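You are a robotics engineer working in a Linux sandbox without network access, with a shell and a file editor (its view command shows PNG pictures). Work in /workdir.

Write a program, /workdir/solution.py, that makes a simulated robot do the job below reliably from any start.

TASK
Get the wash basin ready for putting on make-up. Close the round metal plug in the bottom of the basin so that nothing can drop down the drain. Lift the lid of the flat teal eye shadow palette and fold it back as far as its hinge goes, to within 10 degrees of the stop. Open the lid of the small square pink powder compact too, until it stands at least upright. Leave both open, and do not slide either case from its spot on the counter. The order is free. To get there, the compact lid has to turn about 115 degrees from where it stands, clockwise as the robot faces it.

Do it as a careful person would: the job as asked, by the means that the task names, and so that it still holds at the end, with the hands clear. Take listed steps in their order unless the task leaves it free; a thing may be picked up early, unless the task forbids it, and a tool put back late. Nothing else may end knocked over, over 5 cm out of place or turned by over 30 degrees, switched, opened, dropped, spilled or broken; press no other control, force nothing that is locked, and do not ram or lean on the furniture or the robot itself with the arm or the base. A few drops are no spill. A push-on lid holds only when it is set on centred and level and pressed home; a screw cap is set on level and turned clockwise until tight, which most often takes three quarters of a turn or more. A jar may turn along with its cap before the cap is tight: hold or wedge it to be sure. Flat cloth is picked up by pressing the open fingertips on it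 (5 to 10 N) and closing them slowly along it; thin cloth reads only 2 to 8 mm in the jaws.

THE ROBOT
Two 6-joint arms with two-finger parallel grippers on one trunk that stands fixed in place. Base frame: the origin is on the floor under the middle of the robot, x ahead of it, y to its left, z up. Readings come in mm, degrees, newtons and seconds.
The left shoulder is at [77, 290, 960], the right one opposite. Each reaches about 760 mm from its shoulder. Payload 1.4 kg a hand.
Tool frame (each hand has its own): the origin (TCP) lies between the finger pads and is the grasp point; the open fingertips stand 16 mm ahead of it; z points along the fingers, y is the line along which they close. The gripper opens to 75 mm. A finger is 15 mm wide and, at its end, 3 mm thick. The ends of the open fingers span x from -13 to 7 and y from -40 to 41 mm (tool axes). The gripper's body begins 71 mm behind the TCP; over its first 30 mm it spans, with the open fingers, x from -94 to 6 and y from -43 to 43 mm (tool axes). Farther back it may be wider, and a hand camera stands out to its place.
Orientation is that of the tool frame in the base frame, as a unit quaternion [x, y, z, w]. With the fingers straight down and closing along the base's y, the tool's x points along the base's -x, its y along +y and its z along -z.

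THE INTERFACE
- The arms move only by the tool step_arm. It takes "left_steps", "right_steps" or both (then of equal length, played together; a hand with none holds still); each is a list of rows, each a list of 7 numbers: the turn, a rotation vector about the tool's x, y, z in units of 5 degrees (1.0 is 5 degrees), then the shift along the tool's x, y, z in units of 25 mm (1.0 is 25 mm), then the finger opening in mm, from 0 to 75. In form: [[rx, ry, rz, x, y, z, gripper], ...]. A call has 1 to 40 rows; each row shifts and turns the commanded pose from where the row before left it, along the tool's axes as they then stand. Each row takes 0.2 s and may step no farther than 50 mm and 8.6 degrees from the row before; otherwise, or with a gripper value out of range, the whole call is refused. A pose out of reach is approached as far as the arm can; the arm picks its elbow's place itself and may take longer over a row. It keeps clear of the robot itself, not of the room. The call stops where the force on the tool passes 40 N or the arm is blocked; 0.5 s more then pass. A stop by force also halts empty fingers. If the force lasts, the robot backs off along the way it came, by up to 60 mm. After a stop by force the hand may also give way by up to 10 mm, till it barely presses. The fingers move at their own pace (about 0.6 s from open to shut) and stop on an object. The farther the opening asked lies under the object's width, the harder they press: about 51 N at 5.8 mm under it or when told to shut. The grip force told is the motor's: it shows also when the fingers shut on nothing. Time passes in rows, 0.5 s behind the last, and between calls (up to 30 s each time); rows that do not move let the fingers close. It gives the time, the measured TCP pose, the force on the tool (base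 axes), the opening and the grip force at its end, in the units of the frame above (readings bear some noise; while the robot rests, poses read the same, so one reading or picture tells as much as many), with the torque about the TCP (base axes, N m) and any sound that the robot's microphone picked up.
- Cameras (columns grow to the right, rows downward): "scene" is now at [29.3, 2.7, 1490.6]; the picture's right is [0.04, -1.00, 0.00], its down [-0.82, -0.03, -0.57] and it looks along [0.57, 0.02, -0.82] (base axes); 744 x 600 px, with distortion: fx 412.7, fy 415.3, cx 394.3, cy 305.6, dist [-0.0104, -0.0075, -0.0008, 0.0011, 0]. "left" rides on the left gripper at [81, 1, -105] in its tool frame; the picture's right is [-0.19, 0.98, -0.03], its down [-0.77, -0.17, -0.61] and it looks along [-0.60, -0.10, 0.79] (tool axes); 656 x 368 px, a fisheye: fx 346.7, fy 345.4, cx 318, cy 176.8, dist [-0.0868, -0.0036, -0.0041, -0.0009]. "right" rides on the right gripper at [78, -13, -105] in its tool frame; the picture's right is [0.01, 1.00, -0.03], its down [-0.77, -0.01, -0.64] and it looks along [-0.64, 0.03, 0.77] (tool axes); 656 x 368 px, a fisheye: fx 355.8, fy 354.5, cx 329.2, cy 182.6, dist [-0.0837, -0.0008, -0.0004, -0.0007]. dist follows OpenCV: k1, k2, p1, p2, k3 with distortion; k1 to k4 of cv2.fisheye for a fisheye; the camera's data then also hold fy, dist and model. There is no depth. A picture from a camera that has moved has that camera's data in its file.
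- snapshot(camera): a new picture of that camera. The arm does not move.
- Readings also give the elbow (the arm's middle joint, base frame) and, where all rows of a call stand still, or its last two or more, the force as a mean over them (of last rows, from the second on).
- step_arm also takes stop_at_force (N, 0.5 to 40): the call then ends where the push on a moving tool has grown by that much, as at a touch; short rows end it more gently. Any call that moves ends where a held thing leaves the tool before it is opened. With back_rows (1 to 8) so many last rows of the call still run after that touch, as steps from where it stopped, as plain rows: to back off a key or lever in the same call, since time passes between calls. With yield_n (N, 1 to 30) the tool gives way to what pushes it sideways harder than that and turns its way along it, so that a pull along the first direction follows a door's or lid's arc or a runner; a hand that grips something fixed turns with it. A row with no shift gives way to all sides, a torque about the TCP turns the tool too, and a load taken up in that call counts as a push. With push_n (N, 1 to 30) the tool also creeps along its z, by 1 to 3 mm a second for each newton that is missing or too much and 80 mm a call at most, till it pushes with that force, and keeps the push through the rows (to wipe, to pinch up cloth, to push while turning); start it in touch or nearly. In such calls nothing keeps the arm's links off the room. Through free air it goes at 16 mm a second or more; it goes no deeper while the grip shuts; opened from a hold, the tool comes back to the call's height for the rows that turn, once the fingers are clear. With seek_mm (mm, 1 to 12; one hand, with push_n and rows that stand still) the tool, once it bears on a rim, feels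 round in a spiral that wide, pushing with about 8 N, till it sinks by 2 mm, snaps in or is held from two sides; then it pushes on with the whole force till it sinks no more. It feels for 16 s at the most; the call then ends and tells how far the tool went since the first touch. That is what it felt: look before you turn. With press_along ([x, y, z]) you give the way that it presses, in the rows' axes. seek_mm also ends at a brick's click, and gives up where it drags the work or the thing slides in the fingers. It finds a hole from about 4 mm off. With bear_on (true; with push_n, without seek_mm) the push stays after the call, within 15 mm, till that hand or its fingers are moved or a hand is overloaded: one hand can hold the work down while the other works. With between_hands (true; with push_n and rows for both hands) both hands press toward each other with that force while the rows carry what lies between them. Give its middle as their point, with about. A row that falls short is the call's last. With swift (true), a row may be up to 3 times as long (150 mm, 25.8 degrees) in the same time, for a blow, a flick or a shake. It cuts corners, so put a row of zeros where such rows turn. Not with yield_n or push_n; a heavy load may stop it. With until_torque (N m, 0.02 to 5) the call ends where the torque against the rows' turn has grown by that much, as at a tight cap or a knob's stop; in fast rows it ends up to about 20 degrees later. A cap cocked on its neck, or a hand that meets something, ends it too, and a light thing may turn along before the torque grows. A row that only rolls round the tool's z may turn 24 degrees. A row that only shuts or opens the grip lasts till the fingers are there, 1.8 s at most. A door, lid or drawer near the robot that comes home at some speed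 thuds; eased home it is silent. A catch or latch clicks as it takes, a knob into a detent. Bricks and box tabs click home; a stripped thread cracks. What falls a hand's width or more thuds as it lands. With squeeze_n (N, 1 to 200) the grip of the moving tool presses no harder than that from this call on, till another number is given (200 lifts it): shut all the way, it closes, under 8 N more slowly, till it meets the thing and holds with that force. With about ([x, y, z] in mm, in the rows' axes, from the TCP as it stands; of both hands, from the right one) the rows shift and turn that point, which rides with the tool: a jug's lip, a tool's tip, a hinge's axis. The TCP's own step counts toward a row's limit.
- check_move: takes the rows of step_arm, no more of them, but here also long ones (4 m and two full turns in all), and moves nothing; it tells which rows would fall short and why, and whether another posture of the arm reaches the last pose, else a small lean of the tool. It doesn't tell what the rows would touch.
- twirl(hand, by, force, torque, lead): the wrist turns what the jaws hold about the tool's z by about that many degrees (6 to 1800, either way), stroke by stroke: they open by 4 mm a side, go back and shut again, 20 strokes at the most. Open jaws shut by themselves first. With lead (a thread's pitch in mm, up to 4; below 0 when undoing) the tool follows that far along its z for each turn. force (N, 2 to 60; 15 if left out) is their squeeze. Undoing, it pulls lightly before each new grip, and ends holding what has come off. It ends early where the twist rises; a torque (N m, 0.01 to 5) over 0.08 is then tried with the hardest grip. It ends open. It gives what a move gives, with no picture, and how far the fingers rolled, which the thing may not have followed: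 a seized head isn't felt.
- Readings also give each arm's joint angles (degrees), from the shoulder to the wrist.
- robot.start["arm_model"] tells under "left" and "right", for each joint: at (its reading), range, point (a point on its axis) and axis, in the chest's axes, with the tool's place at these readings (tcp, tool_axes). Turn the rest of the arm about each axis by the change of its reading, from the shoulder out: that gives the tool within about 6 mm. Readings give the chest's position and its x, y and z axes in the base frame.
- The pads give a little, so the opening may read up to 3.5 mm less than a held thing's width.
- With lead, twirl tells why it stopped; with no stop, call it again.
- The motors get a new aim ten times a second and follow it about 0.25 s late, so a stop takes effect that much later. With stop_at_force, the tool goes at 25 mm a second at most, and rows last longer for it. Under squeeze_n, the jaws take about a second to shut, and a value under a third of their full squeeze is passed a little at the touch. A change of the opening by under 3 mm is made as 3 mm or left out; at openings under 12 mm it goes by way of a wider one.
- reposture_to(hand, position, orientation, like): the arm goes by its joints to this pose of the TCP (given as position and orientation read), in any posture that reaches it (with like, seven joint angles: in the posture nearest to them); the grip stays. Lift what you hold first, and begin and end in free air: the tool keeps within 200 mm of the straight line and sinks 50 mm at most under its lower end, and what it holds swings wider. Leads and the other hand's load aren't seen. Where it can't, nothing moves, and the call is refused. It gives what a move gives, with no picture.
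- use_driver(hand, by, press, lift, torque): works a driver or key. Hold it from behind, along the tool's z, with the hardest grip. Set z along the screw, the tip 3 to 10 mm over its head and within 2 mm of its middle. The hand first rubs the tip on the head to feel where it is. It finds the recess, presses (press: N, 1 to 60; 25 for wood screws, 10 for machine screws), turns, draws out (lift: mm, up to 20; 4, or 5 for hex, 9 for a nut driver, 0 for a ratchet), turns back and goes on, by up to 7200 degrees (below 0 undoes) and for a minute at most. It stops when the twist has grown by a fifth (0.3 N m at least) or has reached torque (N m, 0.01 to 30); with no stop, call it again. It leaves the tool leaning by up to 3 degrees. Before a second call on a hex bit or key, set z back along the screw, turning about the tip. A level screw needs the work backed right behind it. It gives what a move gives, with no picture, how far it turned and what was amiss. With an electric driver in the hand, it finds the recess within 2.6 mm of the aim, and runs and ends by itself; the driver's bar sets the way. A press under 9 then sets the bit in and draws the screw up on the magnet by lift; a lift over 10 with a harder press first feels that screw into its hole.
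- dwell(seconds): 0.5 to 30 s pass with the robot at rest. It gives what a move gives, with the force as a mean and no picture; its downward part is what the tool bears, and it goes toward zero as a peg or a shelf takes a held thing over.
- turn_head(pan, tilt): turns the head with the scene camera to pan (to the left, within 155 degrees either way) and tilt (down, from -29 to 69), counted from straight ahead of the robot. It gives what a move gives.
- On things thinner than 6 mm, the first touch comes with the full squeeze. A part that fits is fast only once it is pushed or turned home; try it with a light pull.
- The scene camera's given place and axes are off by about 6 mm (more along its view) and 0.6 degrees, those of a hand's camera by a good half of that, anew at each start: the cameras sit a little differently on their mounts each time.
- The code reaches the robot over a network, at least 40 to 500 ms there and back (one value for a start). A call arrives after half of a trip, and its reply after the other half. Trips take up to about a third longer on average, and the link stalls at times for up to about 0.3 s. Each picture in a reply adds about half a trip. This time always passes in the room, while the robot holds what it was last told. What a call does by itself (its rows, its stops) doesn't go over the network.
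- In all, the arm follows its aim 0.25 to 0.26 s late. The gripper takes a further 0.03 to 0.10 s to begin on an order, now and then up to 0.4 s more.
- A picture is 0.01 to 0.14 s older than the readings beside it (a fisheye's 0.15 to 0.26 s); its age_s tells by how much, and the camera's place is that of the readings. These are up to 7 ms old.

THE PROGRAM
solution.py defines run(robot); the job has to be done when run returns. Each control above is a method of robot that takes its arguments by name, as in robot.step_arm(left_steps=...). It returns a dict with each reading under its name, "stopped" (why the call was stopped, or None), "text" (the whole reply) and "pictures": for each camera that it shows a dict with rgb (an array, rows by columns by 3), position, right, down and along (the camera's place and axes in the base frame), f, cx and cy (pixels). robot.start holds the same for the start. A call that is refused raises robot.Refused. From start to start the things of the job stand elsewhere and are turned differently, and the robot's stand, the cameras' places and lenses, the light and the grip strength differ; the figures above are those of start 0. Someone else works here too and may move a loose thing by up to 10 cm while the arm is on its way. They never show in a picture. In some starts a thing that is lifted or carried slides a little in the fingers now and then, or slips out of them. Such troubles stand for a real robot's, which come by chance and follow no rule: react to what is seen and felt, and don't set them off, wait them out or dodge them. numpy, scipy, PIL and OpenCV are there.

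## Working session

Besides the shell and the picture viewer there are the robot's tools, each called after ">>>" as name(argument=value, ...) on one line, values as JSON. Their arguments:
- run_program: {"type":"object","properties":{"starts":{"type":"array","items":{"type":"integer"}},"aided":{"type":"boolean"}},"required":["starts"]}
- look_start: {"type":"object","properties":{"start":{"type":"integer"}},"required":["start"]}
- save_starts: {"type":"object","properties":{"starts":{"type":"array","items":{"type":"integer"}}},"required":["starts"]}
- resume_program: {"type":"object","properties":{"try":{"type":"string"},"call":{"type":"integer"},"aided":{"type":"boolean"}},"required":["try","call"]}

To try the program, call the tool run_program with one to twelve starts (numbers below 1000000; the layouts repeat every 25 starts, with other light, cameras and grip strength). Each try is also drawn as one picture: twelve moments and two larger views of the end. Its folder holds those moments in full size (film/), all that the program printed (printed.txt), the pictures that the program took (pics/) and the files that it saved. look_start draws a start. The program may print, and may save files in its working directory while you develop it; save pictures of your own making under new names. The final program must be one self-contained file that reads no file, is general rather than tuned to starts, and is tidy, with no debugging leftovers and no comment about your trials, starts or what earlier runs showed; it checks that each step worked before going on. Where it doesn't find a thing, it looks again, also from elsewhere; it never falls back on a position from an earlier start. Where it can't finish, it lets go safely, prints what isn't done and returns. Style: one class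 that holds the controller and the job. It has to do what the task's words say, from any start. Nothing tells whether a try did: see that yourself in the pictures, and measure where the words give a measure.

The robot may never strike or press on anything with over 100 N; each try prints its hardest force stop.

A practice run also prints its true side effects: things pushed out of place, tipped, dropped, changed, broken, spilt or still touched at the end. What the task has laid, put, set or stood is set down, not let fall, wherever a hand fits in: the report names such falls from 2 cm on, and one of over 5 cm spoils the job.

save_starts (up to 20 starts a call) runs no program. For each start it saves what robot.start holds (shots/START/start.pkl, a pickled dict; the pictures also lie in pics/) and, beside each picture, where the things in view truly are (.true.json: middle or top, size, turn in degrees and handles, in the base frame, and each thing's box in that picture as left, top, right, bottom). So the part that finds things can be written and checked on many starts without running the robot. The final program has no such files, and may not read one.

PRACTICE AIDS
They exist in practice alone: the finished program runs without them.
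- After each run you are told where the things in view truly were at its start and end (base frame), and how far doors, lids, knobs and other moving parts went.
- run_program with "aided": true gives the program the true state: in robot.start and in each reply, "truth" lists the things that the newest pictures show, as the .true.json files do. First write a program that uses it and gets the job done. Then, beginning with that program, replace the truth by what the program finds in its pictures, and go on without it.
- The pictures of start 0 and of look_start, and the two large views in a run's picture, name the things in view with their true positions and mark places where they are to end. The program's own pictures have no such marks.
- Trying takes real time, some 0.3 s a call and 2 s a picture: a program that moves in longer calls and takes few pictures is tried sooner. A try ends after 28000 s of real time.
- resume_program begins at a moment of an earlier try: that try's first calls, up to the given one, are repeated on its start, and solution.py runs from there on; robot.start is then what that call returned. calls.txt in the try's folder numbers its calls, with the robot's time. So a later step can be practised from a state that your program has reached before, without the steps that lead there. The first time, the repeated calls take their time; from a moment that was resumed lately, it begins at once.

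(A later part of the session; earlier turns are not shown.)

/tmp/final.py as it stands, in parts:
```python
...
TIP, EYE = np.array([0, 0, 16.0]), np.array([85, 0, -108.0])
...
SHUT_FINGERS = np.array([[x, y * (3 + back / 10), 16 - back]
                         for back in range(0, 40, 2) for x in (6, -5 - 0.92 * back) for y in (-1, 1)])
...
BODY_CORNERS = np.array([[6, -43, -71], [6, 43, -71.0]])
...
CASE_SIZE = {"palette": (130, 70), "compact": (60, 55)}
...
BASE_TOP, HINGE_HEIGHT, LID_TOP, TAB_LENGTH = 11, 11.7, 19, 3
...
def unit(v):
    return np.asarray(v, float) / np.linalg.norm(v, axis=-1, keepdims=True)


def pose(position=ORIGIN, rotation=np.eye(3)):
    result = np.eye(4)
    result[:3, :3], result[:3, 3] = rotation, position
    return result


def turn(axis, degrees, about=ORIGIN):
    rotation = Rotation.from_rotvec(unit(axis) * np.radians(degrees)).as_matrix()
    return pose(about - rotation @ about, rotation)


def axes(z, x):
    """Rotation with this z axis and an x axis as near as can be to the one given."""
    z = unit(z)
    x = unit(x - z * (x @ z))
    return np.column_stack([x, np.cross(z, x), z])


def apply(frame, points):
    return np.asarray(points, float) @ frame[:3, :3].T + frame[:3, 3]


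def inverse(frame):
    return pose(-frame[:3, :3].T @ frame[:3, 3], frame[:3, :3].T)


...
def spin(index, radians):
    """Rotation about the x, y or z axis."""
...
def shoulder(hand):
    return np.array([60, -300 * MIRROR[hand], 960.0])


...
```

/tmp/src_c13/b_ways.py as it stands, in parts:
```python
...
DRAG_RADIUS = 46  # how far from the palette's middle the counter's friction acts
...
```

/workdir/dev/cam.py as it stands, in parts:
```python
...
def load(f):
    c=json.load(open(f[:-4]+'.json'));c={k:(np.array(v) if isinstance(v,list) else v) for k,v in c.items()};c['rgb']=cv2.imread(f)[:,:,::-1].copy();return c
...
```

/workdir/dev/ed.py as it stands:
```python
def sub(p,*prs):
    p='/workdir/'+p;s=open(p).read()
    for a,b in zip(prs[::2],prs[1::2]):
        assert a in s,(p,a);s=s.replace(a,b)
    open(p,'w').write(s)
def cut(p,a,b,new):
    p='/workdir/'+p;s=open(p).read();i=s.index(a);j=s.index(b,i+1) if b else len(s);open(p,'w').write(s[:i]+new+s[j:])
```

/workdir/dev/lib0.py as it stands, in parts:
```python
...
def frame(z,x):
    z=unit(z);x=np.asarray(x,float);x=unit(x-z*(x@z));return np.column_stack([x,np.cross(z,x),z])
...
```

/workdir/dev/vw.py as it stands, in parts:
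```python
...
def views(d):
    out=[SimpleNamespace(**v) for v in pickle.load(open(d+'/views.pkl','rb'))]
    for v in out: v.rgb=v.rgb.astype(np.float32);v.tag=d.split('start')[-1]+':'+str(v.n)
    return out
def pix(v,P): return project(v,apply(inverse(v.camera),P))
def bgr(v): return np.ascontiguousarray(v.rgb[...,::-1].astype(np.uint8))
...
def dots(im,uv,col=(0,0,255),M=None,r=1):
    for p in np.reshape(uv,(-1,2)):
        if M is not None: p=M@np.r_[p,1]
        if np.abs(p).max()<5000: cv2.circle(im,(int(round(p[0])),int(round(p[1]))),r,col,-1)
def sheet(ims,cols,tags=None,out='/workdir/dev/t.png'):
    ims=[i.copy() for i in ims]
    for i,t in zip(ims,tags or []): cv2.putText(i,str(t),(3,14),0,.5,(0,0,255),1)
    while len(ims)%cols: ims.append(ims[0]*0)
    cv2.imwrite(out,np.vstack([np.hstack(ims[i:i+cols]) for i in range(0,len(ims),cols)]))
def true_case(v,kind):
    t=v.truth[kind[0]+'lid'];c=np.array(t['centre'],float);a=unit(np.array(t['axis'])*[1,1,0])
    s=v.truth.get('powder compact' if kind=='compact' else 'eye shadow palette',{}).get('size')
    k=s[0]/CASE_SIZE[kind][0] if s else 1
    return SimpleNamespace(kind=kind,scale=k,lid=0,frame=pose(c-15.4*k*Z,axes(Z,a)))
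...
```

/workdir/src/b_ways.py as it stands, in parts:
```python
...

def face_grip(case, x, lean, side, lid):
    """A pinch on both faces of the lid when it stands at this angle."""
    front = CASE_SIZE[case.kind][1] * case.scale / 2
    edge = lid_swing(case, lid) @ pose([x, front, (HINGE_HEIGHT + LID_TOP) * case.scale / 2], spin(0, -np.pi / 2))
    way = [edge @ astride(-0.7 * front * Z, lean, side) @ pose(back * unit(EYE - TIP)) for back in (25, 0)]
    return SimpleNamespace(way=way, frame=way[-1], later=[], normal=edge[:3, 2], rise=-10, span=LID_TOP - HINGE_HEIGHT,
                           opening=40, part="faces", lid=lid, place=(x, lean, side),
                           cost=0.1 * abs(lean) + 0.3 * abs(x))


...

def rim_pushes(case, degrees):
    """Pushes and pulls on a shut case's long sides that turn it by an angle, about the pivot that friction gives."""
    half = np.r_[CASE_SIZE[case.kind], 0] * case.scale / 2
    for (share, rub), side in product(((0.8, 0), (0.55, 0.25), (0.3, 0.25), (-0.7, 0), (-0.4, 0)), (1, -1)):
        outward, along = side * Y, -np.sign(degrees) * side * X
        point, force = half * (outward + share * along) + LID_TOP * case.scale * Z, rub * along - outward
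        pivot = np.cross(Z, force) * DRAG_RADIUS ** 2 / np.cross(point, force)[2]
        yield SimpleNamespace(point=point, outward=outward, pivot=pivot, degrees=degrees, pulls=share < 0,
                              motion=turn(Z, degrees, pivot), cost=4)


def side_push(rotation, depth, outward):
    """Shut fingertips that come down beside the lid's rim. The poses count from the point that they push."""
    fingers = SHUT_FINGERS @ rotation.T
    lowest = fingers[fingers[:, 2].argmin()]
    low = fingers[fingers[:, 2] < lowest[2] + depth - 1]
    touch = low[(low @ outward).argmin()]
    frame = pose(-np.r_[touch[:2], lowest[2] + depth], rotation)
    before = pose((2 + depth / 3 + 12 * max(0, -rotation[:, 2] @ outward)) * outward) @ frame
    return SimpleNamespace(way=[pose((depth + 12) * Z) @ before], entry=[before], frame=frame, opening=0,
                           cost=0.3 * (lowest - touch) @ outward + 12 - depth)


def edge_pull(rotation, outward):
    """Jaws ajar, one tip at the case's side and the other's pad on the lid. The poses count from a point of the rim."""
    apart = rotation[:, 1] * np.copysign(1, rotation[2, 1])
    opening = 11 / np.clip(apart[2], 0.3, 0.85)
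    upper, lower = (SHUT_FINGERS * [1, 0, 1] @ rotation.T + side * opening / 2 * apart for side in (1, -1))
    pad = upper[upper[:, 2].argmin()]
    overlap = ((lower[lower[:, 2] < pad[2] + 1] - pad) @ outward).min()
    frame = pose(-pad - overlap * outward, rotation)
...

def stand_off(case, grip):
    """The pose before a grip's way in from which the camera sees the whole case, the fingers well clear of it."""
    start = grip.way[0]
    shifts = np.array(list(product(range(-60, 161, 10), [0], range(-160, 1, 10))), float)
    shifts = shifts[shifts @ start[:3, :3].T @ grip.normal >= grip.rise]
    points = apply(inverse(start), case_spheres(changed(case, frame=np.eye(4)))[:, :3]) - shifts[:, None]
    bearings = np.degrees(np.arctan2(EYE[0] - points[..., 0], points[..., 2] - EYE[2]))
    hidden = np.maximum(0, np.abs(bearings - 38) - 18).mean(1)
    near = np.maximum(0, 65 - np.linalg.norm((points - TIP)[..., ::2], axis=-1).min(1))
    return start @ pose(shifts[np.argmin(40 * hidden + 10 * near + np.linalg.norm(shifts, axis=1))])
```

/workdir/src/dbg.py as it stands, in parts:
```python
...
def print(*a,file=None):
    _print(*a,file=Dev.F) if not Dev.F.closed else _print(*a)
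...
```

```bash
cd /workdir && cat > dev/top.py <<'E'
# top RUN_startN... : top view of the palette, bowl and wall with circles of reach
exec(open('/workdir/dev/vw.py').read())
ims=[]
for s in sys.argv[1:]:
    d=glob.glob('/workdir/runs/%s'%s)[0];L=pickle.load(open(d+'/log.pkl','rb'));st=pickle.loads(list(L['marks'].values())[-1][1])
    v=[v for v in views(d) if v.name=='scene'][0];c=st['homes']['palette'];o=c.frame[:3,3];k=1.3
    g=np.stack(np.meshgrid(np.arange(390),np.arange(390)),-1);P=o+np.stack([(195-g[...,1])/k,(195-g[...,0])/k,0*g[...,0]],-1)
    uv=pix(v,P.reshape(-1,3)).reshape(390,390,2).astype(np.float32);im=cv2.remap(bgr(v),uv[...,0],uv[...,1],cv2.INTER_CUBIC)
    to=lambda P:np.stack([195-(P[:,1]-o[1])*k,195-(P[:,0]-o[0])*k],-1)
    a=np.linspace(0,2*np.pi,700);ring=np.c_[np.cos(a),np.sin(a),0*a]
    for r in (650,700,750): dots(im,to(shoulder('left')+r*ring),(255,0,0),r=0)
    dots(im,to(apply(st['room'],ring[::4]*[130,200,0]+[-22,10,0])),(0,0,255),r=0);dots(im,to(apply(st['room'],np.c_[np.linspace(-300,300,100),np.full(100,346),np.zeros(100)])),(0,0,255),r=1)
    cv2.polylines(im,[to(apply(c.frame,np.array([[1,1,0],[1,-1,0],[-1,-1,0],[-1,1,0]])*[65,35,0]*c.scale)).astype(np.int32)],True,(0,255,255));dots(im,to(apply(c.frame,[[0,38,0]])),r=3)
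    print(s,(o-shoulder('left')).round(),np.linalg.norm((o-shoulder('left'))[:2]).round(),c.scale);ims.append(im)
sheet(ims,min(3,len(ims)),sys.argv[1:])
E
python dev/top.py 101_start105 101_start118 101_start124
```

```text
101_start105 [ 712.  -93. -160.] 718.0 1.0435214268661916
101_start118 [ 694. -164. -160.] 713.0 1.0561833235728806
101_start124 [ 703. -108. -160.] 711.0 0.9949236235753619
```

View /workdir/dev/t.png

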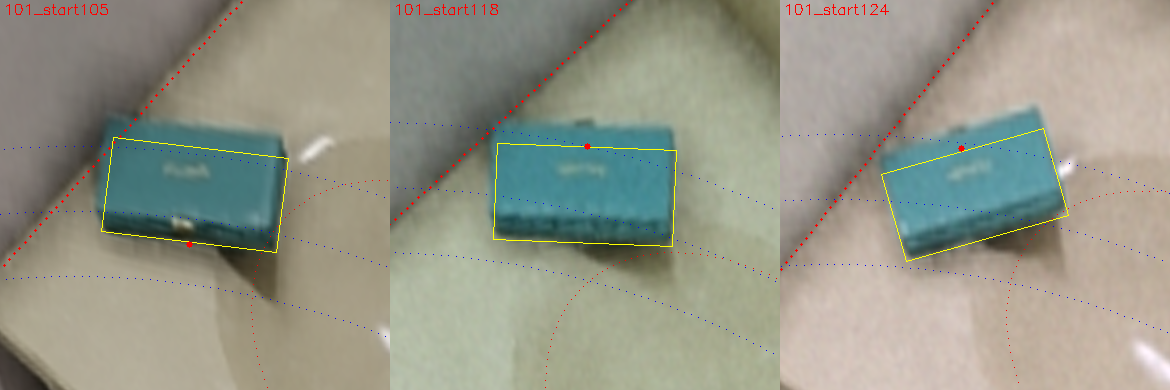

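```bash
cd /workdir && sed -n 18,68p src/e_case.py; sed -n 135,297p src/e_case.py
```

```text
    @staticmethod
    def lid_places(case):
        end = CASE_SIZE[case.kind][0] * case.scale / 2 - 12
        places = (0,) if case.kind == "compact" else (0, -end / 2, end / 2, -end, end)
        return product(places, range(-70, 71, 5), (1, -1))

    def setting_grips(self, case):
        """Pinches on the lid's faces for setting the case down, each with the lid at some angle to the counter."""
        upright = 6 if case.kind == "compact" else 25
        stances = {130: 28, STOP + TIPPED: 0, 103: upright, 88: 30, 75: 32, 62: 35, 53: 38, 45: 45}  # angle: cost
        grips = [face_grip(case, *place, stance) for place in self.lid_places(case) for stance in stances]
        return [changed(grip, cost=grip.cost + stances[grip.lid],
                        later=[standing(changed(case, lid=grip.lid), grip.lid, max(0, STOP - grip.lid)) @ grip.frame])
                for grip in grips]

    def folding_grips(self, case):
        places = [place for place in self.lid_places(case) if abs(place[0]) < 35]
        pushes = product(places, (6, 12, 18, 26, 34)) if case.kind == "palette" else ()
        spreads = product(places, (33, 38, 44, 50, 56, 63, 70))
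        return [lid_spread(case, *way) for way in spreads] + [lid_push(case, *way) for way in pushes]

    @staticmethod
    def passing_grips(held, up):
        """Pinches on the lid (up = 1) or on the base of a held case that keep clear of the holder's fingers."""
        def pinch(x, lean, side):
            grip = edge_grip(held, x, lean, side, depth, up, roll)
            return changed(grip, cost=grip.cost + 3 * max(0, 9 - finger_gap(grip.frame, inverse(held.frame))))

        if up < 0:
            places, depth, roll = (-18, 18, -21, 21), 8 * held.scale, 0.7
        else:
            places, depth, roll = ((-22, 22, -34, 34), 6.5, 2) if held.kind == "palette" else ((0,), 7, -2)
        return [min((pinch(x, lean, side) for x in places), key=lambda grip: grip.cost)
                for lean, side in product((-34, -17, 17, 34), (1, -1))]

    def best_grip(self, frame, grips, hands=HANDS):
        """The hand and the grip that suit a case in this pose best; without any, the score is minus infinity."""
        best = SimpleNamespace(score=-np.inf)
        for grip, hand in product(sorted(grips, key=lambda grip: grip.cost), hands):
            postures = [joints_for(hand, frame @ tool) for tool in (grip.frame, *grip.later[-1:])]
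            slack = min(self.slack(q) for q in postures)
            score = min(slack, 25) - 2 * max(0, 14 - slack) - grip.cost
            if slack > 3 and score > best.score:
                gap = min(self.clearance(hand, q) for q in (*postures, joints_for(hand, frame @ grip.way[0])))
                score -= max(0, 35 - gap) + 5 * max(0, 19 - gap)
                in_reach = (self.slack(joints_for(hand, frame @ tool)) > 2 for tool in grip.way)
                if gap > 0 and score > best.score and all(in_reach):
                    best = changed(grip, hand=hand, score=score)
        return best

            case = rescaled(self.seen, case, width / grip.span)
        width = self.grip(hand, 0, squeeze_n=200)
        self.held[hand] = changed(case, frame=inverse(self.tool(hand)) @ case.frame, grip=grip, width=width)
        self.review(hand)
        return rescaled(*self.untouched, case.scale).frame

    def review(self, hand, swing=3):
        """Looks how the case lies in the hand. Only a hand on the lid's faces sees how far it is open."""
        held = self.held[hand]
        if held.grip.part == "faces":
            self.held[hand], spread = clamped(held, swing)
            case = self.track(hand, self.carried(hand), spread, least=0)
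        else:
            case = changed(self.track(hand, self.carried(hand), NEAR, least=0), lid=held.lid)
        if case.support > 0.3:
            self.held[hand] = changed(case, frame=inverse(self.tool(hand)) @ case.frame)
        return self.held[hand]

    def carried(self, hand):
        return changed(self.held[hand], frame=self.tool(hand) @ self.held[hand].frame)

    def release(self, hand):
        """Lets go of what the hand holds, if anything, and draws the fingers away from the work."""
        self.grip(hand, self.held.pop(hand).grip.opening if hand in self.held else 75)
        self.withdraw(hand)

    def withdraw(self, hand):
        if hand in self.exits:
            away = self.aside(hand, self.aim[hand] @ pose(70 * unit(self.exits.pop(hand))))
            self.move(hand, *[chain(hand, self.posture(hand, tool))[0] for tool in self.line(hand, away, mm=10)])

    def lift(self, hand, height=40):
        start, aim = self.tool(hand), self.aim[hand]
        self.move(hand, pose(50 * Z) @ aim, mm=5)
        if self.tool(hand)[2, 3] < start[2, 3] + 12:
            self.move(hand, aim)
            self.release(hand)
            raise RuntimeError("the case doesn't come off the counter")
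        self.move(hand, self.aside(hand, pose((height - 30) * Z) @ self.aim[hand] @ pose(-20 * Z)), mm=10)

    def set_down(self, hand, home, stance):
        """Stands the case on a spot, front edge first and its lid at this angle to the counter, and lets go."""
        def over(height, droop=0):
            return pose(height * Z) @ home @ standing(held, stance, droop) @ inverse(held.frame)

        held = self.held[hand]
        above = over(42, max(0, held.lid - stance)) @ pose(30 * unit(EYE - TIP))
        self.travel(hand, self.posture(hand, self.aside(hand, above)))
        held = self.review(hand, swing=12 + (STOP - held.lid) / 3)
        pivot, droop = apply(held.frame, hinge(held)), max(0, held.lid - stance)
        self.settle(hand, over(14, droop), pivot)
        for angle in np.arange(droop, 10, -12):
            self.settle(hand, over(2, angle), pivot, tries=1, mm=3)
        for height in (-3, -9, -15):
            self.settle(hand, over(height), pivot, tries=1, mm=2)
            if apply(self.tool(hand), pivot)[2] > apply(over(height), pivot)[2] + 3.5:
                break
        self.lids[held.kind] = min(stance, held.lid, STOP)
        self.release(hand)

    # ---- working with both hands

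    def meeting(self, holder, held, grips, swing):
        """The other hand's best grip on a held case, with the posture in which the holder offers it."""
        hand = OTHER[holder]
        now = np.r_[self.joints(holder), self.joints(hand)]

        def stations(grip):
            hold, half = inverse(held.frame), lid_swing(held, swing / 2)
            away = pose(35 * grip.normal) @ grip.frame @ pose(35 * unit(EYE - TIP))
            return [(hold, grip.frame), (inverse(half) @ hold, half @ grip.frame),
                    (hold, stand_off(held, grip)), (inverse(half) @ hold, half @ away)]

        def merit(frame, index, floor):
            score = -grips[index].cost - from_box(frame[:3, 3], [320, -150, 980], [450, 150, 1200])
            score -= 60 * (held.lid > 30) * max(0, -0.1 - (frame @ turn(X, -swing / 2))[2, 2])
            postures, ease = [], 30
            for side, tool in zip((holder, hand) * 4, np.concatenate(tools[index])):
                q = joints_for(side, frame @ tool)
                ease = min(ease, self.slack(q), 82 - abs(q[4] - 90), 165 - q[2])
                postures.append((side, q))
                if score + 1.5 * ease < floor:
                    return -np.inf
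            score += 1.5 * ease - 0.02 * np.abs(np.r_[postures[0][1], postures[1][1]] - now).sum()
            if score > floor:
                gap = min(sphere_gap(self.spheres(*a), self.spheres(*b)) for a, b in zip(postures[::2], postures[1::2]))
                score += min(0, gap - 25) + min(0, *(self.clearance(*item) - 50 for item in postures))
            return score

        tools, found = [stations(grip) for grip in grips], [(-100, pose(), 0)] * 4
        for rotation in Rotation.random(2500, self.chance).as_matrix():
            frame = pose(self.chance.uniform([330, -120, 990], [440, 120, 1180]), rotation)
            found += [(merit(frame, index, found[3][0]), frame, index) for index in range(len(grips))]
            found = sorted(found, key=lambda item: -item[0])[:4]
        for size, rank in product(np.linspace(1, 0.2, 150), range(4)):
            score, frame, index = found[rank]
            frame = nudge(size * self.chance.normal(size=6) * np.repeat([20, 10], 3), frame[:3, 3]) @ frame
            found[rank] = max(found[rank], (merit(frame, index, score), frame, index), key=lambda item: item[0])
        score, frame, index = max(found, key=lambda item: item[0])
        return changed(grips[index], hand=hand, score=score, offer=joints_for(holder, frame @ inverse(held.frame)))

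    def base_grips(self, held, setting):
        """Pinches on the base, the dearer the worse the other hand can reach the lid's faces later on."""
        grips, faces = self.passing_grips(held, -1), [face_grip(held, *setting.place, AJAR)]
        for grip in grips:
            ajar = changed(held, frame=inverse(grip.frame), lid=AJAR)
            grip.cost += max(0, 20 - self.meeting(OTHER[setting.hand], ajar, faces, STOP - AJAR).score)
        return grips

    def join(self, holder, grips, swing=0, any_lid=False):
        """The free hand takes one of these grips on the case that the holder has."""
        grip = self.meeting(holder, self.held[holder], grips, swing)
        if grip.score + grip.cost < -15:
            raise RuntimeError("the hands find no place to meet")
        self.travel(grip.hand, PARKED)
        self.travel(holder, grip.offer)
        self.review(holder)
        self.take(self.carried(holder), grip, any_lid)

    def unfold(self, upper, angle):
        """Turns the lid, which the upper hand holds, and the base apart until they stand at this angle."""
        paths, half = {}, (angle - self.held[upper].lid) / 2
        for hand, held in self.held.items():
            swings = np.linspace(0, half if hand == upper else -half, 20)
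            paths[hand] = [self.aim[hand] @ held.frame @ lid_swing(held, swing) @ inverse(held.frame)
                           for swing in swings]
        if self.follow(paths):
            raise RuntimeError("the hands were stopped while turning the lid")
        self.held = {hand: with_lid(held, angle) for hand, held in self.held.items()}

    def next_hold(self, setting, unsure):
        """Gives the base to the lower hand, and turns the lid farther with a new grip of the upper one."""
        upper, lower = setting.hand, OTHER[setting.hand]
        if lower not in self.held:
            self.release(lower)
            self.join(upper, self.base_grips(self.review(upper), setting), any_lid=unsure)
        self.release(upper)
        held = self.review(lower)
        if held.lid < 35:
            self.join(lower, self.passing_grips(held, 1), AJAR - held.lid, unsure)
            self.unfold(upper, AJAR)
            for squeeze in (6, 200):  # seats the base anew, so that no strain is left to shut the lid
                self.grip(lower, 0, squeeze_n=squeeze)
        else:
            self.join(lower, [face_grip(held, *setting.place, held.lid)], STOP - held.lid, unsure)
            self.unfold(upper, STOP - 2)

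    def open_in_hands(self, setting):
        """Opens the lifted case between the hands, until the one that is to set it down carries it by the lid."""
        upper, troubles = setting.hand, 0
        for _ in range(14):
            try:
                self.next_hold(setting, unsure=troubles > 0)
                troubles = 0
            except RuntimeError as trouble:
                troubles += 1
                if troubles > 5 or not self.held:
                    raise
                print(f"Trying again, as {trouble}.")
            if upper in self.held and self.held[upper].grip.part == "faces":
                self.release(OTHER[upper])
                return self.travel(OTHER[upper], PARKED)
        raise RuntimeError("the hands don't get the lid open")
```

```bash
cd /workdir && sed -n 1,115p src/c_robot.py; sed -n 151,267p src/c_robot.py
```

```text
class Basin:
    """The controller and the job."""

    def __init__(self, robot):
        self.robot = robot
        self.state = dict(robot.start)
        self.aim = {hand: self.tool(hand) for hand in HANDS}
        self.opening = {hand: 75.0 for hand in HANDS}
        self.way = {hand: np.zeros(6) for hand in HANDS}  # the sense in which each joint has last turned
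        self.mount = {}  # by hand: the camera's pose in the tool frame
        self.held = {}  # by hand: the case that it holds, in the tool frame
        self.exits = {}  # by hand: the way out for fingers that are at a case
        self.seen = self.first_view = self.untouched = self.room = None
        self.bottle_front = 20  # how far behind the plug the soap bottle may begin
        self.homes = {}  # by kind: the case before it was first touched
        self.lids = {}  # by kind: how far the case on the counter is open
        self.slipped = []  # points of the palette's rim where a push has failed
        self.tries_left = 0
        self.chance = np.random.default_rng(0)

    # ---- readings

    def tool(self, hand):
        return pose(self.state[hand + "_position"], Rotation.from_quat(self.state[hand + "_orientation"]).as_matrix())

    def joints(self, hand):
        read = np.delete(self.state[hand + "_joint angles"], 2)
        return read + np.clip(joints_for(hand, self.tool(hand)) - read, -0.3, 0.3) / 3

    def width(self, hand):
        return self.state[hand + "_gripper_width"]

    def lag(self, hand):
        """How far each joint stays behind its aim."""
        return joints_for(hand, self.aim[hand]) - self.joints(hand)

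    def check_holds(self):
        lost = [self.held.pop(hand) for hand, held in list(self.held.items()) if self.width(hand) < 0.6 * held.width]
        if lost:
            raise RuntimeError(f"the {lost[0].kind} has slipped from a hand")

    def look(self, name):
        self.state.update(self.robot.snapshot(camera=name))
        shot = self.state["pictures"][name]
        u, _, v = np.linalg.svd(np.column_stack([shot["right"], shot["down"], shot["along"]]))
        camera = self.tool(name) @ self.mount[name] if name in self.mount else pose(shot["position"], u @ v)
        matrix = np.array([[shot["f"], 0, shot["cx"]], [0, shot["fy"], shot["cy"]], [0, 0, 1]])
        self.seen = SimpleNamespace(rgb=np.asarray(shot["rgb"], np.float32), camera=camera, matrix=matrix,
                                    dist=np.array(shot["dist"], float), fisheye=shot["model"] == "fisheye")
        return self.seen

    # ---- motion

    def follow(self, paths, **options):
        """Plays a list of poses for each hand named. Returns why it stopped early, or None."""
        count = max(len(path) for path in paths.values())
        for first in range(0, count, 40):
            steps, aims = {}, {}
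            for hand, path in paths.items():
                aims[hand], steps[hand + "_steps"] = self.aim[hand], []
                for index in range(first, min(count, first + 40)):
                    target = path[min(index, len(path) - 1)]
                    change = inverse(aims[hand]) @ target
                    row = np.r_[twist(change) / 5, change[:3, 3] / 25, self.opening[hand]]
                    steps[hand + "_steps"].append(row.tolist())
                    turned = joints_for(hand, target) - joints_for(hand, aims[hand])
                    aims[hand], self.way[hand] = target, np.clip(self.way[hand] + turned / JOINT_PLAY, -1, 1)
            self.state.update(self.robot.step_arm(**steps, **options))
            self.aim.update(aims)
            reason = self.state["stopped"] or ("out of reach" if "out of reach" in self.state["text"] else None)
            if reason:
                self.aim.update({hand: self.tool(hand) for hand in paths})
            self.check_holds()
            if reason:
                return reason
        return None

    def line(self, hand, *targets, mm=25, degrees=6):
        """Poses on straight lines from the hand's aim through the targets."""
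        start, path = self.aim[hand], []
        for target in targets:
            shift, spun = target[:3, 3] - start[:3, 3], twist(target @ inverse(start))
            count = int(max(np.linalg.norm(shift) / mm, np.linalg.norm(spun) / degrees)) + 1
            path += [nudge(np.r_[shift, spun] * step / count, start[:3, 3]) @ start for step in range(1, count + 1)]
            start = target
        return path

    def sweep(self, hand, *postures):
        """Poses that take the joints evenly from the hand's aim through the postures."""
        start, path = joints_for(hand, self.aim[hand]), []
        for posture in postures:
            count = int(np.abs(posture - start).max() / 5) + 1
            path += [chain(hand, q)[0] for q in np.linspace(start, posture, count + 1)[1:]]
            start = posture
        return self.line(hand, *path, mm=48, degrees=8.4)

    def move(self, hand, *targets, mm=25, degrees=6, **options):
        return self.follow({hand: self.line(hand, *targets, mm=mm, degrees=degrees)}, **options)

    def grip(self, hand, opening, **options):
        self.opening[hand] = float(opening)
        self.follow({hand: [self.aim[hand]] * 2}, **options)
        return self.width(hand)

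    def open_wide(self, hand):
        """Shuts and opens the empty jaws until they go to their very end, which they don't do every time."""
        for _ in range(7):
            if self.width(hand) > 74.85:
                return
            self.grip(hand, 0)
            self.grip(hand, 75)

    @staticmethod

    # ---- planning

    @staticmethod
    def spheres(hand, posture):
        """Centres and radii of spheres that cover the arm down to the gripper's body."""
        tool, points, directions = chain(hand, posture)
        motor = apply(pose(points[4], axes(-MIRROR[hand] * directions[4], directions[3])),
                      list(product((-17, 17), (-17, 17), [81])))
        centres = np.vstack([apply(tool, HAND_SPHERES[:, :3]), motor, np.linspace(points[2], points[3], 5)])
        return centres, np.r_[HAND_SPHERES[:, 3], [16] * 4, 50, [42] * 4]

    def room_gap(self, points):
        """Distance of points from the robot's table, the walls and the fittings behind the bowl."""
        p = apply(inverse(self.room), points)
        taps = from_box(p, [60, -115, 0], [220, 60, 95])
        shelf = from_box(p, [135, -270, 215], [220, -85, 440])
        bottle = from_box(p, [self.bottle_front, -250, 0], [220, -155, 185])
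        switches = from_box(p, [-290, 315, 360], [-190, 340, 440])
        table = from_box(points, [-200, -520, 880], [200, 520, 922])
        wall = 340 - p[:, 1] + np.maximum(0, -450 - p[:, 0])
        return np.min([wall, 205 - p[:, 0], taps, shelf, bottle, switches, table], axis=0)

    def clearance(self, hand, posture):
        """The arm's distance from the room; the counter, whose height is seen best, counts as 15 mm lower."""
        centres, radii = self.spheres(hand, posture)
        p = apply(inverse(self.room), centres)
        p[:, 2] += bowl_depth(p[:, :2])
        counter = from_box(p, [-240, -285, -800], [220, 340, 0])
        return (np.minimum(self.room_gap(centres), 15 + np.where(counter > 0, counter, p[:, 2])) - radii).min()

    @staticmethod
    def slack(posture):
        """Degrees left to the nearest joint limit, or millimetres to the stretched arm."""
        bend = posture[2] - STRAIGHT_ELBOW
        return min((posture - JOINT_RANGE[:, 0]).min(), (JOINT_RANGE[:, 1] - posture).min(), bend * abs(bend) / 51)

    def posture(self, hand, target, point=TIP):
        """The joints for a pose. Where it is just out of reach, the tool tilts about a point."""
        def tilted(x):
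            return joints_for(hand, target @ nudge(np.r_[ORIGIN, x * [0.25, 1, 0.25]], point))

        x = least_squares(lambda x: np.r_[x / 5, max(0, 5 - self.slack(tilted(x)))], ORIGIN).x
        if self.slack(tilted(x)) < 1 or np.linalg.norm(x) > 30:
            raise RuntimeError("a pose is out of reach")
        return tilted(x)

    def aside(self, hand, target):
        """A pose in free air, shifted as far as it takes to keep the arm clear of the room."""
        def crowding(shift):
            return np.r_[shift / 8, max(0, 25 - self.clearance(hand, joints_for(hand, pose(shift) @ target)))]

        return pose(least_squares(crowding, ORIGIN).x) @ target

    def viewpoints(self, hand, target, distance=230):
        """Postures from which the hand's camera sees a point, the best first."""
        found = []
        choices = product(range(0, 360, 20), (40, 50, 60, 70), (-60, -30, 0, 30, 60), (0, 60))
        for azimuth, elevation, roll, more in choices:
            sight = spin(2, np.radians(azimuth)) @ spin(1, np.radians(elevation)) @ X
            rotation = axes(sight, -Z) @ spin(2, np.radians(roll)) @ spin(1, np.radians(45))
            posture = joints_for(hand, pose(target - (distance + more) * sight - rotation @ EYE, rotation))
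            if self.slack(posture) > 6 and self.clearance(hand, posture) > 35:
                found.append((0.15 * abs(roll) + 0.15 * more + 0.05 * abs(posture[5]) - elevation, posture))
        return [posture for _, posture in sorted(found, key=lambda item: item[0])]

    def tip_spheres(self, hand, posture):
        """Centres and radii of spheres that cover the fingers and what they hold."""
        balls = np.vstack([FINGER_SPHERES] + ([case_spheres(self.held[hand])] if hand in self.held else []))
        return apply(chain(hand, posture)[0], balls[:, :3]), balls[:, 3]

    def route(self, hand, goal):
        """Postures that lead to a goal, by a detour where the room or the other arm is in the way."""
        def parts(side, posture):
            return [np.concatenate(both) for both in zip(self.spheres(side, posture), self.tip_spheres(side, posture))]

        def margins(posture):
            centres, radii = self.tip_spheres(hand, posture)
            free = (np.minimum(self.room_gap(centres), centres[:, 2] - self.room[2, 3] - 70) - radii).min()
            upright = (chain(hand, posture)[0] @ held.frame)[2, 2] if held and held.grip.part == "faces" else 1
            return self.clearance(hand, posture), free, sphere_gap(parts(hand, posture), other), 40 + 50 * upright

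        def risk(stations):
            gaps = np.array([margins(q) for a, b in zip(stations, stations[1:]) for q in np.linspace(a, b, 10)])
            strides = np.repeat(np.abs(np.diff(stations, axis=0)).max(1), 10) / 9
            gone = np.cumsum(strides * (np.arange(len(gaps)) % 10 > 0))[:, None]
            wanted = np.minimum(np.minimum(gaps[0] + 0.5 * gone, gaps[-1] + 0.5 * (gone[-1] - gone)), 40)
            return (wanted - gaps).max()

        held, other = self.held.get(hand), parts(OTHER[hand], self.joints(OTHER[hand]))
        best, least = np.linspace(self.joints(hand), goal, 4), np.inf
        for attempt in range(250):
            trial = best.copy()
            if attempt:
                size, scatter = self.chance.uniform(), self.chance.normal(0, 14, (2, 6))
                trial[1:3] += size * (scatter + self.chance.uniform(0, 0.4) * (PARKED - best[1:3]))
                trial[1:3] = np.clip(trial[1:3], JOINT_RANGE[:, 0] + [14, 14, 25, 14, 14, 14], JOINT_RANGE[:, 1] - 14)
            cost = risk(trial)
            if cost < least - 1:
                best, least = trial, cost
            if least < 4:
                break
        return best[1:]

    def travel(self, hand, goal):
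        for _ in range(3):
            if np.abs(goal - self.joints(hand)).max() < 2:
                return
            reason = self.follow({hand: self.sweep(hand, *self.route(hand, goal))})
            if reason and "force" in reason:
                break
            if not reason:
                # In free air a large lag can only mean that the aim on record has drifted from the robot's own.
                lead = np.clip(self.lag(hand), -MOST_LEAD / 2, MOST_LEAD / 2)
                self.aim[hand] = chain(hand, self.joints(hand) + lead)[0]
                return
        raise RuntimeError(f"the {hand} arm was stopped on its way")
```

```bash
cd /workdir && python - <<'E'
s=open('dev/top.py').read()
s=s.replace("    a=np.linspace","    T=v.truth;oo=np.array(T['basin stopper']['centre'],float);w=np.array(T['tip-out tray']['axis'],float) if 'tip-out tray' in T else st['room'][:3,1];w=unit(w*np.sign(w[1]));est=st['room'];st['room']=pose(oo+97*Z,np.column_stack([np.cross(w,Z),w,Z]));tc=true_case(v,'palette').frame[:3,3];print('room err',(inverse(st['room'])@est)[:3,3],'case err',(o-tc)@st['room'][:3,:3],'case in room',apply(inverse(st['room']),tc));st['room']=pose(o-tc)@st['room']\n    a=np.linspace")
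open('dev/top.py','w').write(s)
E
ls -d runs/09[2-4]_* | tr '\n' ' '; python dev/top.py 101_start105 101_start118 101_start124 092_start103 092_start111 093_start116 092_start104 093_start123 092_start100
```

```text
runs/092_start100 runs/092_start101 runs/092_start102 runs/092_start103 runs/092_start104 runs/092_start105 runs/092_start106 runs/092_start107 runs/092_start108 runs/092_start109 runs/092_start110 runs/092_start111 runs/093_start112 runs/093_start113 runs/093_start114 runs/093_start115 runs/093_start116 runs/093_start117 runs/093_start118 runs/093_start119 runs/093_start120 runs/093_start121 runs/093_start122 runs/093_start123 runs/094_start114 runs/094_start124 runs/094_start129 runs/094_start130 runs/094_start139 runs/094_start148 room err [ 3.9 19.   2. ] case err [ 5.5 25.4 -0.6] case in room [-58.5 265.3   2.6]
101_start105 [ 712.  -93. -160.] 718.0 1.0435214268661916
room err [-4.2 -3.6 -7. ] case err [-3.8 -2.1 -9.6] case in room [ 24.8 258.4   2.6]
101_start118 [ 694. -164. -160.] 713.0 1.0561833235728806
room err [-5.3 -3.1 -3. ] case err [-3.2 -0.4 -4.6] case in room [-27.6 261.8   1.6]
101_start124 [ 703. -108. -160.] 711.0 0.9949236235753619
room err [-12.6  15.1   8. ] case err [-1.9 12.9  5.4] case in room [-69.7 272.9   2.6]
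092_start103 [ 574.  -44. -160.] 575.0 1.0169303034786052
room err [10.6 12.9 -3. ] case err [16.1 21.4 -4.2] case in room [-27.2 276.7   1.2]
092_start111 [ 409.  406. -160.] 576.0 0.9922384095909936
room err [ 9.2 -1.1 -7. ] case err [18.   6.7 -7.6] case in room [-22.5 277.7   0.6]
093_start116 [ 715. -157. -160.] 732.0 1.021065345892396
room err [-4.5  6.6 -7. ] case err [-6.7 14.5 -7.5] case in room [-166.   263.3    0.5]
092_start104 [ 575.   22. -160.] 576.0 1.08
room err [-17.9  -0.2  -6. ] case err [-7.5 -5.7 -7.4] case in room [-81.5 241.3   1.4]
093_start123 [ 570.  -16. -160.] 570.0 1.069439036910591
room err [ 0.8 16.8  3. ] case err [ 8.3 15.   1.4] case in room [-82.  251.9   1.6]
092_start100 [ 688. -196. -160.] 715.0 1.0078739443782843
```

View /workdir/dev/t.png

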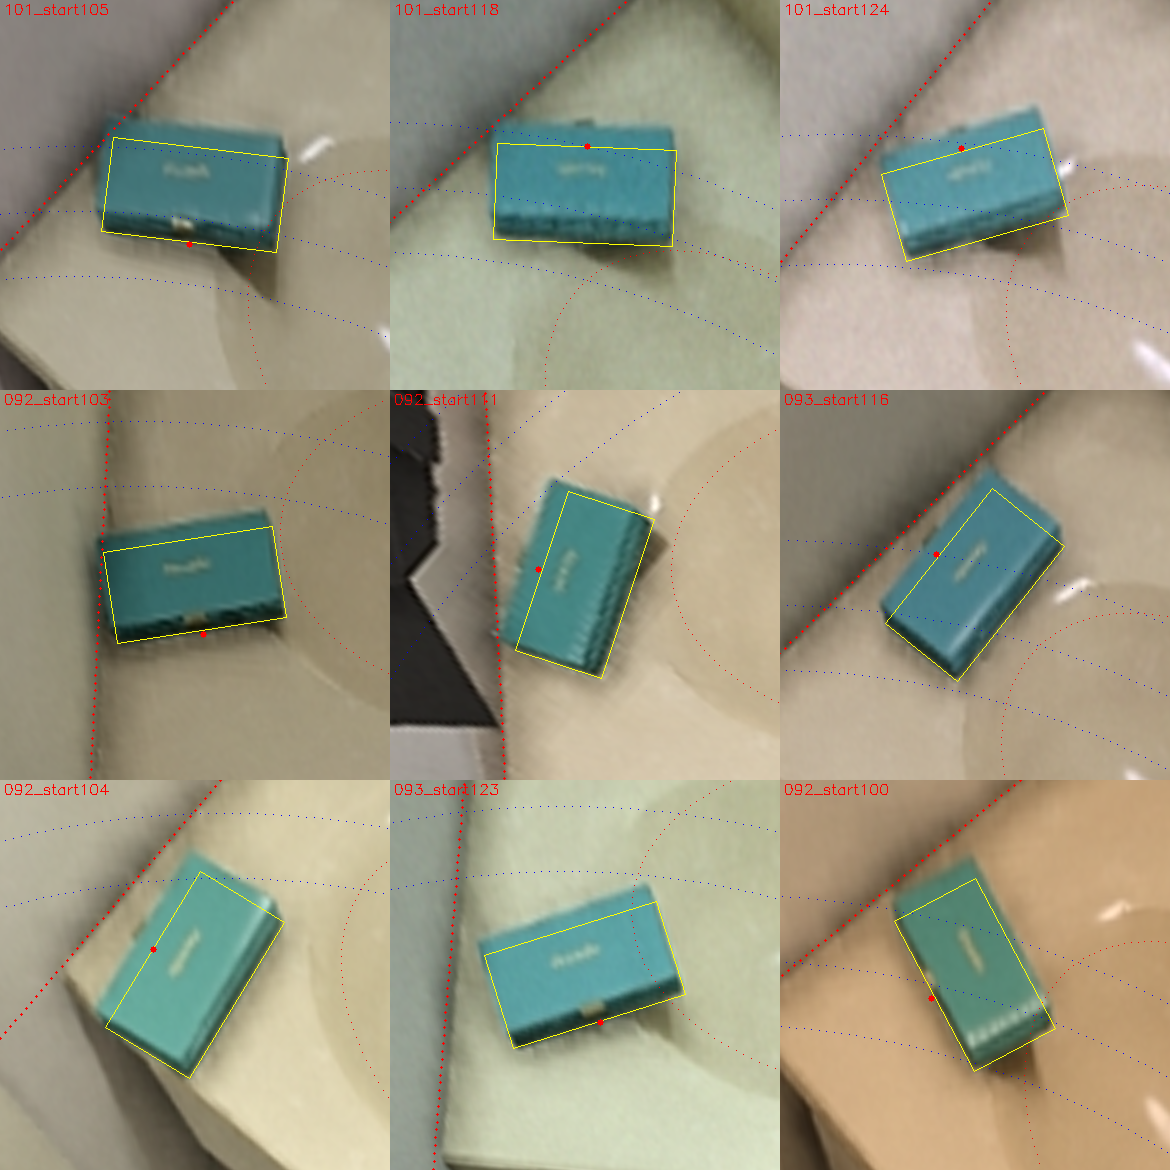

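```bash
cd /workdir && cp -r src /tmp/src_c15a; grep -n "def axes" -A5 src/a_head.py; grep -n "def rounded_box" -A8 src/*.py; grep -n "def rescaled" -A8 src/*.py; grep -n "def outline" -A32 src/b_view.py; cat dev/lays.py | head -30; cat src/mk; cat src/j8* 
```

```text
80:def axes(z, x):
81-    """Rotation with this z axis and an x axis as near as can be to the one given."""
82-    z = unit(z)
83-    x = unit(x - z * (x @ z))
84-    return np.column_stack([x, np.cross(z, x), z])
85-
src/b_view.py:37:def rounded_box(width, depth, bottom, top, radius=2.5):
src/b_view.py-38-    angles = np.radians([0, 30, 60, 90])
src/b_view.py-39-    ball = np.array([spin(2, around) @ spin(1, -up) @ X for up in angles[:3] for around in angles] + [Z])
src/b_view.py-40-    corner = np.array([width, depth, top - bottom]) / 2 + radius * (ball - 1)
src/b_view.py-41-    return np.vstack([corner * signs for signs in product((-1, 1), repeat=3)]) + Z * (top + bottom) / 2
src/b_view.py-42-
src/b_view.py-43-
src/b_view.py-44-def hinge(case):
src/b_view.py-45-    return np.array([0, -CASE_SIZE[case.kind][1] / 2, HINGE_HEIGHT]) * case.scale
src/b_view.py:250:def rescaled(view, case, scale):
src/b_view.py-251-    """The case of another size that looks the same in this view."""
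src/b_view.py-252-    eye = view.camera[:3, 3]
src/b_view.py-253-    position = eye + (case.frame[:3, 3] - eye) * scale / case.scale
src/b_view.py-254-    return changed(case, scale=scale, frame=pose(position, case.frame[:3, :3]))
src/b_view.py-255-
src/b_view.py-256-
src/b_view.py-257-def tab_evidence(view, case):
src/b_view.py-258-    """How much the middle of the front, left, back and right edge stands out as gold."""
66:def outline(view, case, count=120):
67-    """Points of the case on its outline in a view, with their pixels and outward normals."""
68-    spans = [(0, BASE_TOP), (HINGE_HEIGHT, LID_TOP)] if case.lid else [(0, LID_TOP)]
69-    parts = []
70-    for span in spans:
71-        box = rounded_box(*CASE_SIZE[case.kind], *span)
72-        placed = apply(lid_swing(case, case.lid * (span[0] > 0)), box * case.scale)
73-        seen = apply(inverse(view.camera) @ case.frame, placed)
74-        seen = seen @ axes(seen.mean(0), X)
75-        flat = (1000 * seen[:, :2] / seen[:, 2:]).astype(np.float32)
76-        ring = cv2.convexHull(flat, returnPoints=False)[:, 0]
77-        ring = np.r_[ring, ring[0]]
78-        length = np.r_[0, np.cumsum(np.linalg.norm(np.diff(flat[ring], axis=0), axis=1))]
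79-        stations = np.linspace(0, length[-1], count, endpoint=False)
80-        k = np.searchsorted(length, stations, "right") - 1
81-        edge = box[ring[k + 1]] - box[ring[k]]
82-        points = box[ring[k]] + edge * ((stations - length[k]) / np.diff(length)[k])[:, None]
83-        pixels = case_pixels(view, case, points)
84-        normals = unit(case_pixels(view, case, points + 1e-3 * edge) - pixels) @ [[0, -1], [1, 0]]
85-        parts.append((points, pixels, normals * np.sign(((pixels - pixels.mean(0)) * normals).sum())))
86-    if len(parts) == 2:
87-        shapes = [part[1].astype(np.float32) for part in parts[::-1]]
88-        free = [np.array([cv2.pointPolygonTest(shape, tuple(p), True) < -2 for p in part[1].tolist()])
89-                for part, shape in zip(parts, shapes)]
90-        if np.sum(free) > 20:
91-            parts = [[item[keep] for item in part] for part, keep in zip(parts, free)]
92-    return [np.vstack(items) for items in zip(*parts)]
93-
94-
95-def varied(case, change):
96-    """The case shifted and turned along its own axes by change[:6], its lid, unless it is shut, by change[6]."""
97-    lid = np.clip(case.lid + change[6], 0, STOP + 2) if case.lid else 0
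98-    return changed(case, frame=case.frame @ nudge(change, Z * BASE_TOP), lid=lid)
exec(open('/workdir/dev/vw.py').read())
sys.path.insert(0,'/workdir/dev');import geo
np.set_printoptions(precision=1)
def layout(s):
    o,u,v,T=geo.world(s);b=Basin.__new__(Basin);b.room=pose(o+97*Z,np.column_stack([u,v,Z]));tr={}
    for t in T:
        n=t['name']
        if n=='compact lid': n='plid' if np.linalg.norm(np.subtract(t['handles'][0],t['pivot']))>65 else 'clid'
        tr[n]=t
    if dirs('044_start%d'%s): tr.update(views(dirs('044_start%d'%s)[0])[-1].truth)
    cs=[true_case(SimpleNamespace(truth=tr),k) for k in('palette','compact')]
    b.bottle_front=max(20,apply(inverse(b.room),cs[1].frame[:3,3])[0]+55)
    return b,cs
#!/bin/sh
# mk job [run mark]
cd /workdir; python src/final.py /tmp/final.py; cat /tmp/final.py src/dbg.py dev/$1.py > solution.py
[ -n "$2" ] && python - $2 $3 <<'P'
import sys,glob,pickle
d=glob.glob('/workdir/runs/%s*'%sys.argv[1])[0]
t,s=pickle.load(open(d+'/log.pkl','rb'))['marks'][sys.argv[2]]
open('/workdir/solution.py','a').write('\nRESUME=%r\nFROM=%r\n'%(s,sys.argv[2]))
print(d,'call',[l.split()[0] for l in open(d+'/calls.txt') if l.split()[0].isdigit() and abs(float(l.split()[1])-t)<.06])
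P
python dev/lint.py solution.py; exit 0cat: 'src/j8*': No such file or directory
```

```bash
cd /workdir && diff -rq src /tmp/src_c15a; cat dev/ed.py; python - <<'E'
exec(open('dev/ed.py').read())
cut('src/b_ways.py','def rim_pushes','def stand_off','''def rim_pushes(case, degrees):
    """Pushes on a shut case's long sides that turn it by an angle, each about the pivot that friction gives it."""
    half = np.r_[CASE_SIZE[case.kind], 0] * case.scale / 2
    for (share, rub), side in product(((0.8, 0), (0.55, 0.25), (0.3, 0.25)), (1, -1)):
        outward, along = side * Y, -np.sign(degrees) * side * X
        point, force = half * (outward + share * along) + LID_TOP * case.scale * Z, rub * along - outward
        pivot = np.cross(Z, force) * DRAG_RADIUS ** 2 / np.cross(point, force)[2]
        yield SimpleNamespace(point=point, outward=outward, pivot=pivot, degrees=degrees,
                              motion=turn(Z, degrees, pivot), cost=4)


def side_pushes(push, rotations):
    """Shut fingertips that come down beside the lid's rim and follow the point that they push."""
    points = [apply(turn(Z, angle, push.pivot), push.point) for angle in np.linspace(0, push.degrees, 5)]
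    for rotation, depth in product(rotations, (6, 11)):
        fingers, slant = SHUT_FINGERS @ rotation.T, np.degrees(np.arccos(rotation[2] @ unit(EYE - TIP)))
        lowest = fingers[fingers[:, 2].argmin()]
        low = fingers[fingers[:, 2] < lowest[2] + depth - 1]
        touch = low[(low @ push.outward).argmin()]
        tool = pose(-np.r_[touch[:2], lowest[2] + depth], rotation)
        first, *later = (pose(point) @ tool for point in points)
        frame = pose((2 + depth / 3 + 12 * max(0, -rotation[:, 2] @ push.outward)) * push.outward) @ first
        body = apply(tool, BODY_CORNERS)
        grazing = max(0, slant - 72) + max(0, 8 - np.maximum(body @ push.outward, body[:, 2]).min())
        yield SimpleNamespace(way=[pose((depth + 12) * Z) @ frame], frame=frame, later=later,
                              normal=Z, rise=20, opening=0, span=0, part="none",
                              cost=0.3 * (lowest - touch) @ push.outward + 12 - depth + 0.05 * slant + 3 * grazing)


''')
sub('src/b_ways.py','def face_grip','''def corner_grip(case, corner, bite, heading, slant, side):
    """A pinch on the top and the bottom of a shut case's corner, the fingers slanting down a little."""
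    outward = spin(2, np.radians(heading)) @ unit(corner)
    tip = np.r_[CASE_SIZE[case.kind], LID_TOP] * case.scale / 2 * (corner + Z) - 10 * corner - bite * outward
    frame = pose(tip, axes(-outward - np.tan(np.radians(slant)) * Z, side * np.cross(Z, outward))) @ pose(-TIP)
    way = [pose((bite + back) * outward + up * Z) @ frame for back, up in ((35, 35), (25, 0))] + [frame]
    return SimpleNamespace(way=way, frame=frame, later=[], normal=outward, rise=25, span=LID_TOP, opening=34,
                           part="corner", lid=0, cost=0.5 * slant + 0.1 * abs(heading) + 16 - bite)


def face_grip''')
E
sed -n '/def rim_pushes/,/def stand_off/p' src/b_ways.py | tail -8
```

```text
def sub(p,*prs):
    p='/workdir/'+p;s=open(p).read()
    for a,b in zip(prs[::2],prs[1::2]):
        assert a in s,(p,a);s=s.replace(a,b)
    open(p,'w').write(s)
def cut(p,a,b,new):
    p='/workdir/'+p;s=open(p).read();i=s.index(a);j=s.index(b,i+1) if b else len(s);open(p,'w').write(s[:i]+new+s[j:])
        body = apply(tool, BODY_CORNERS)
        grazing = max(0, slant - 72) + max(0, 8 - np.maximum(body @ push.outward, body[:, 2]).min())
        yield SimpleNamespace(way=[pose((depth + 12) * Z) @ frame], frame=frame, later=later,
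                              normal=Z, rise=20, opening=0, span=0, part="none",
                              cost=0.3 * (lowest - touch) @ push.outward + 12 - depth + 0.05 * slant + 3 * grazing)


def stand_off(case, grip):
```

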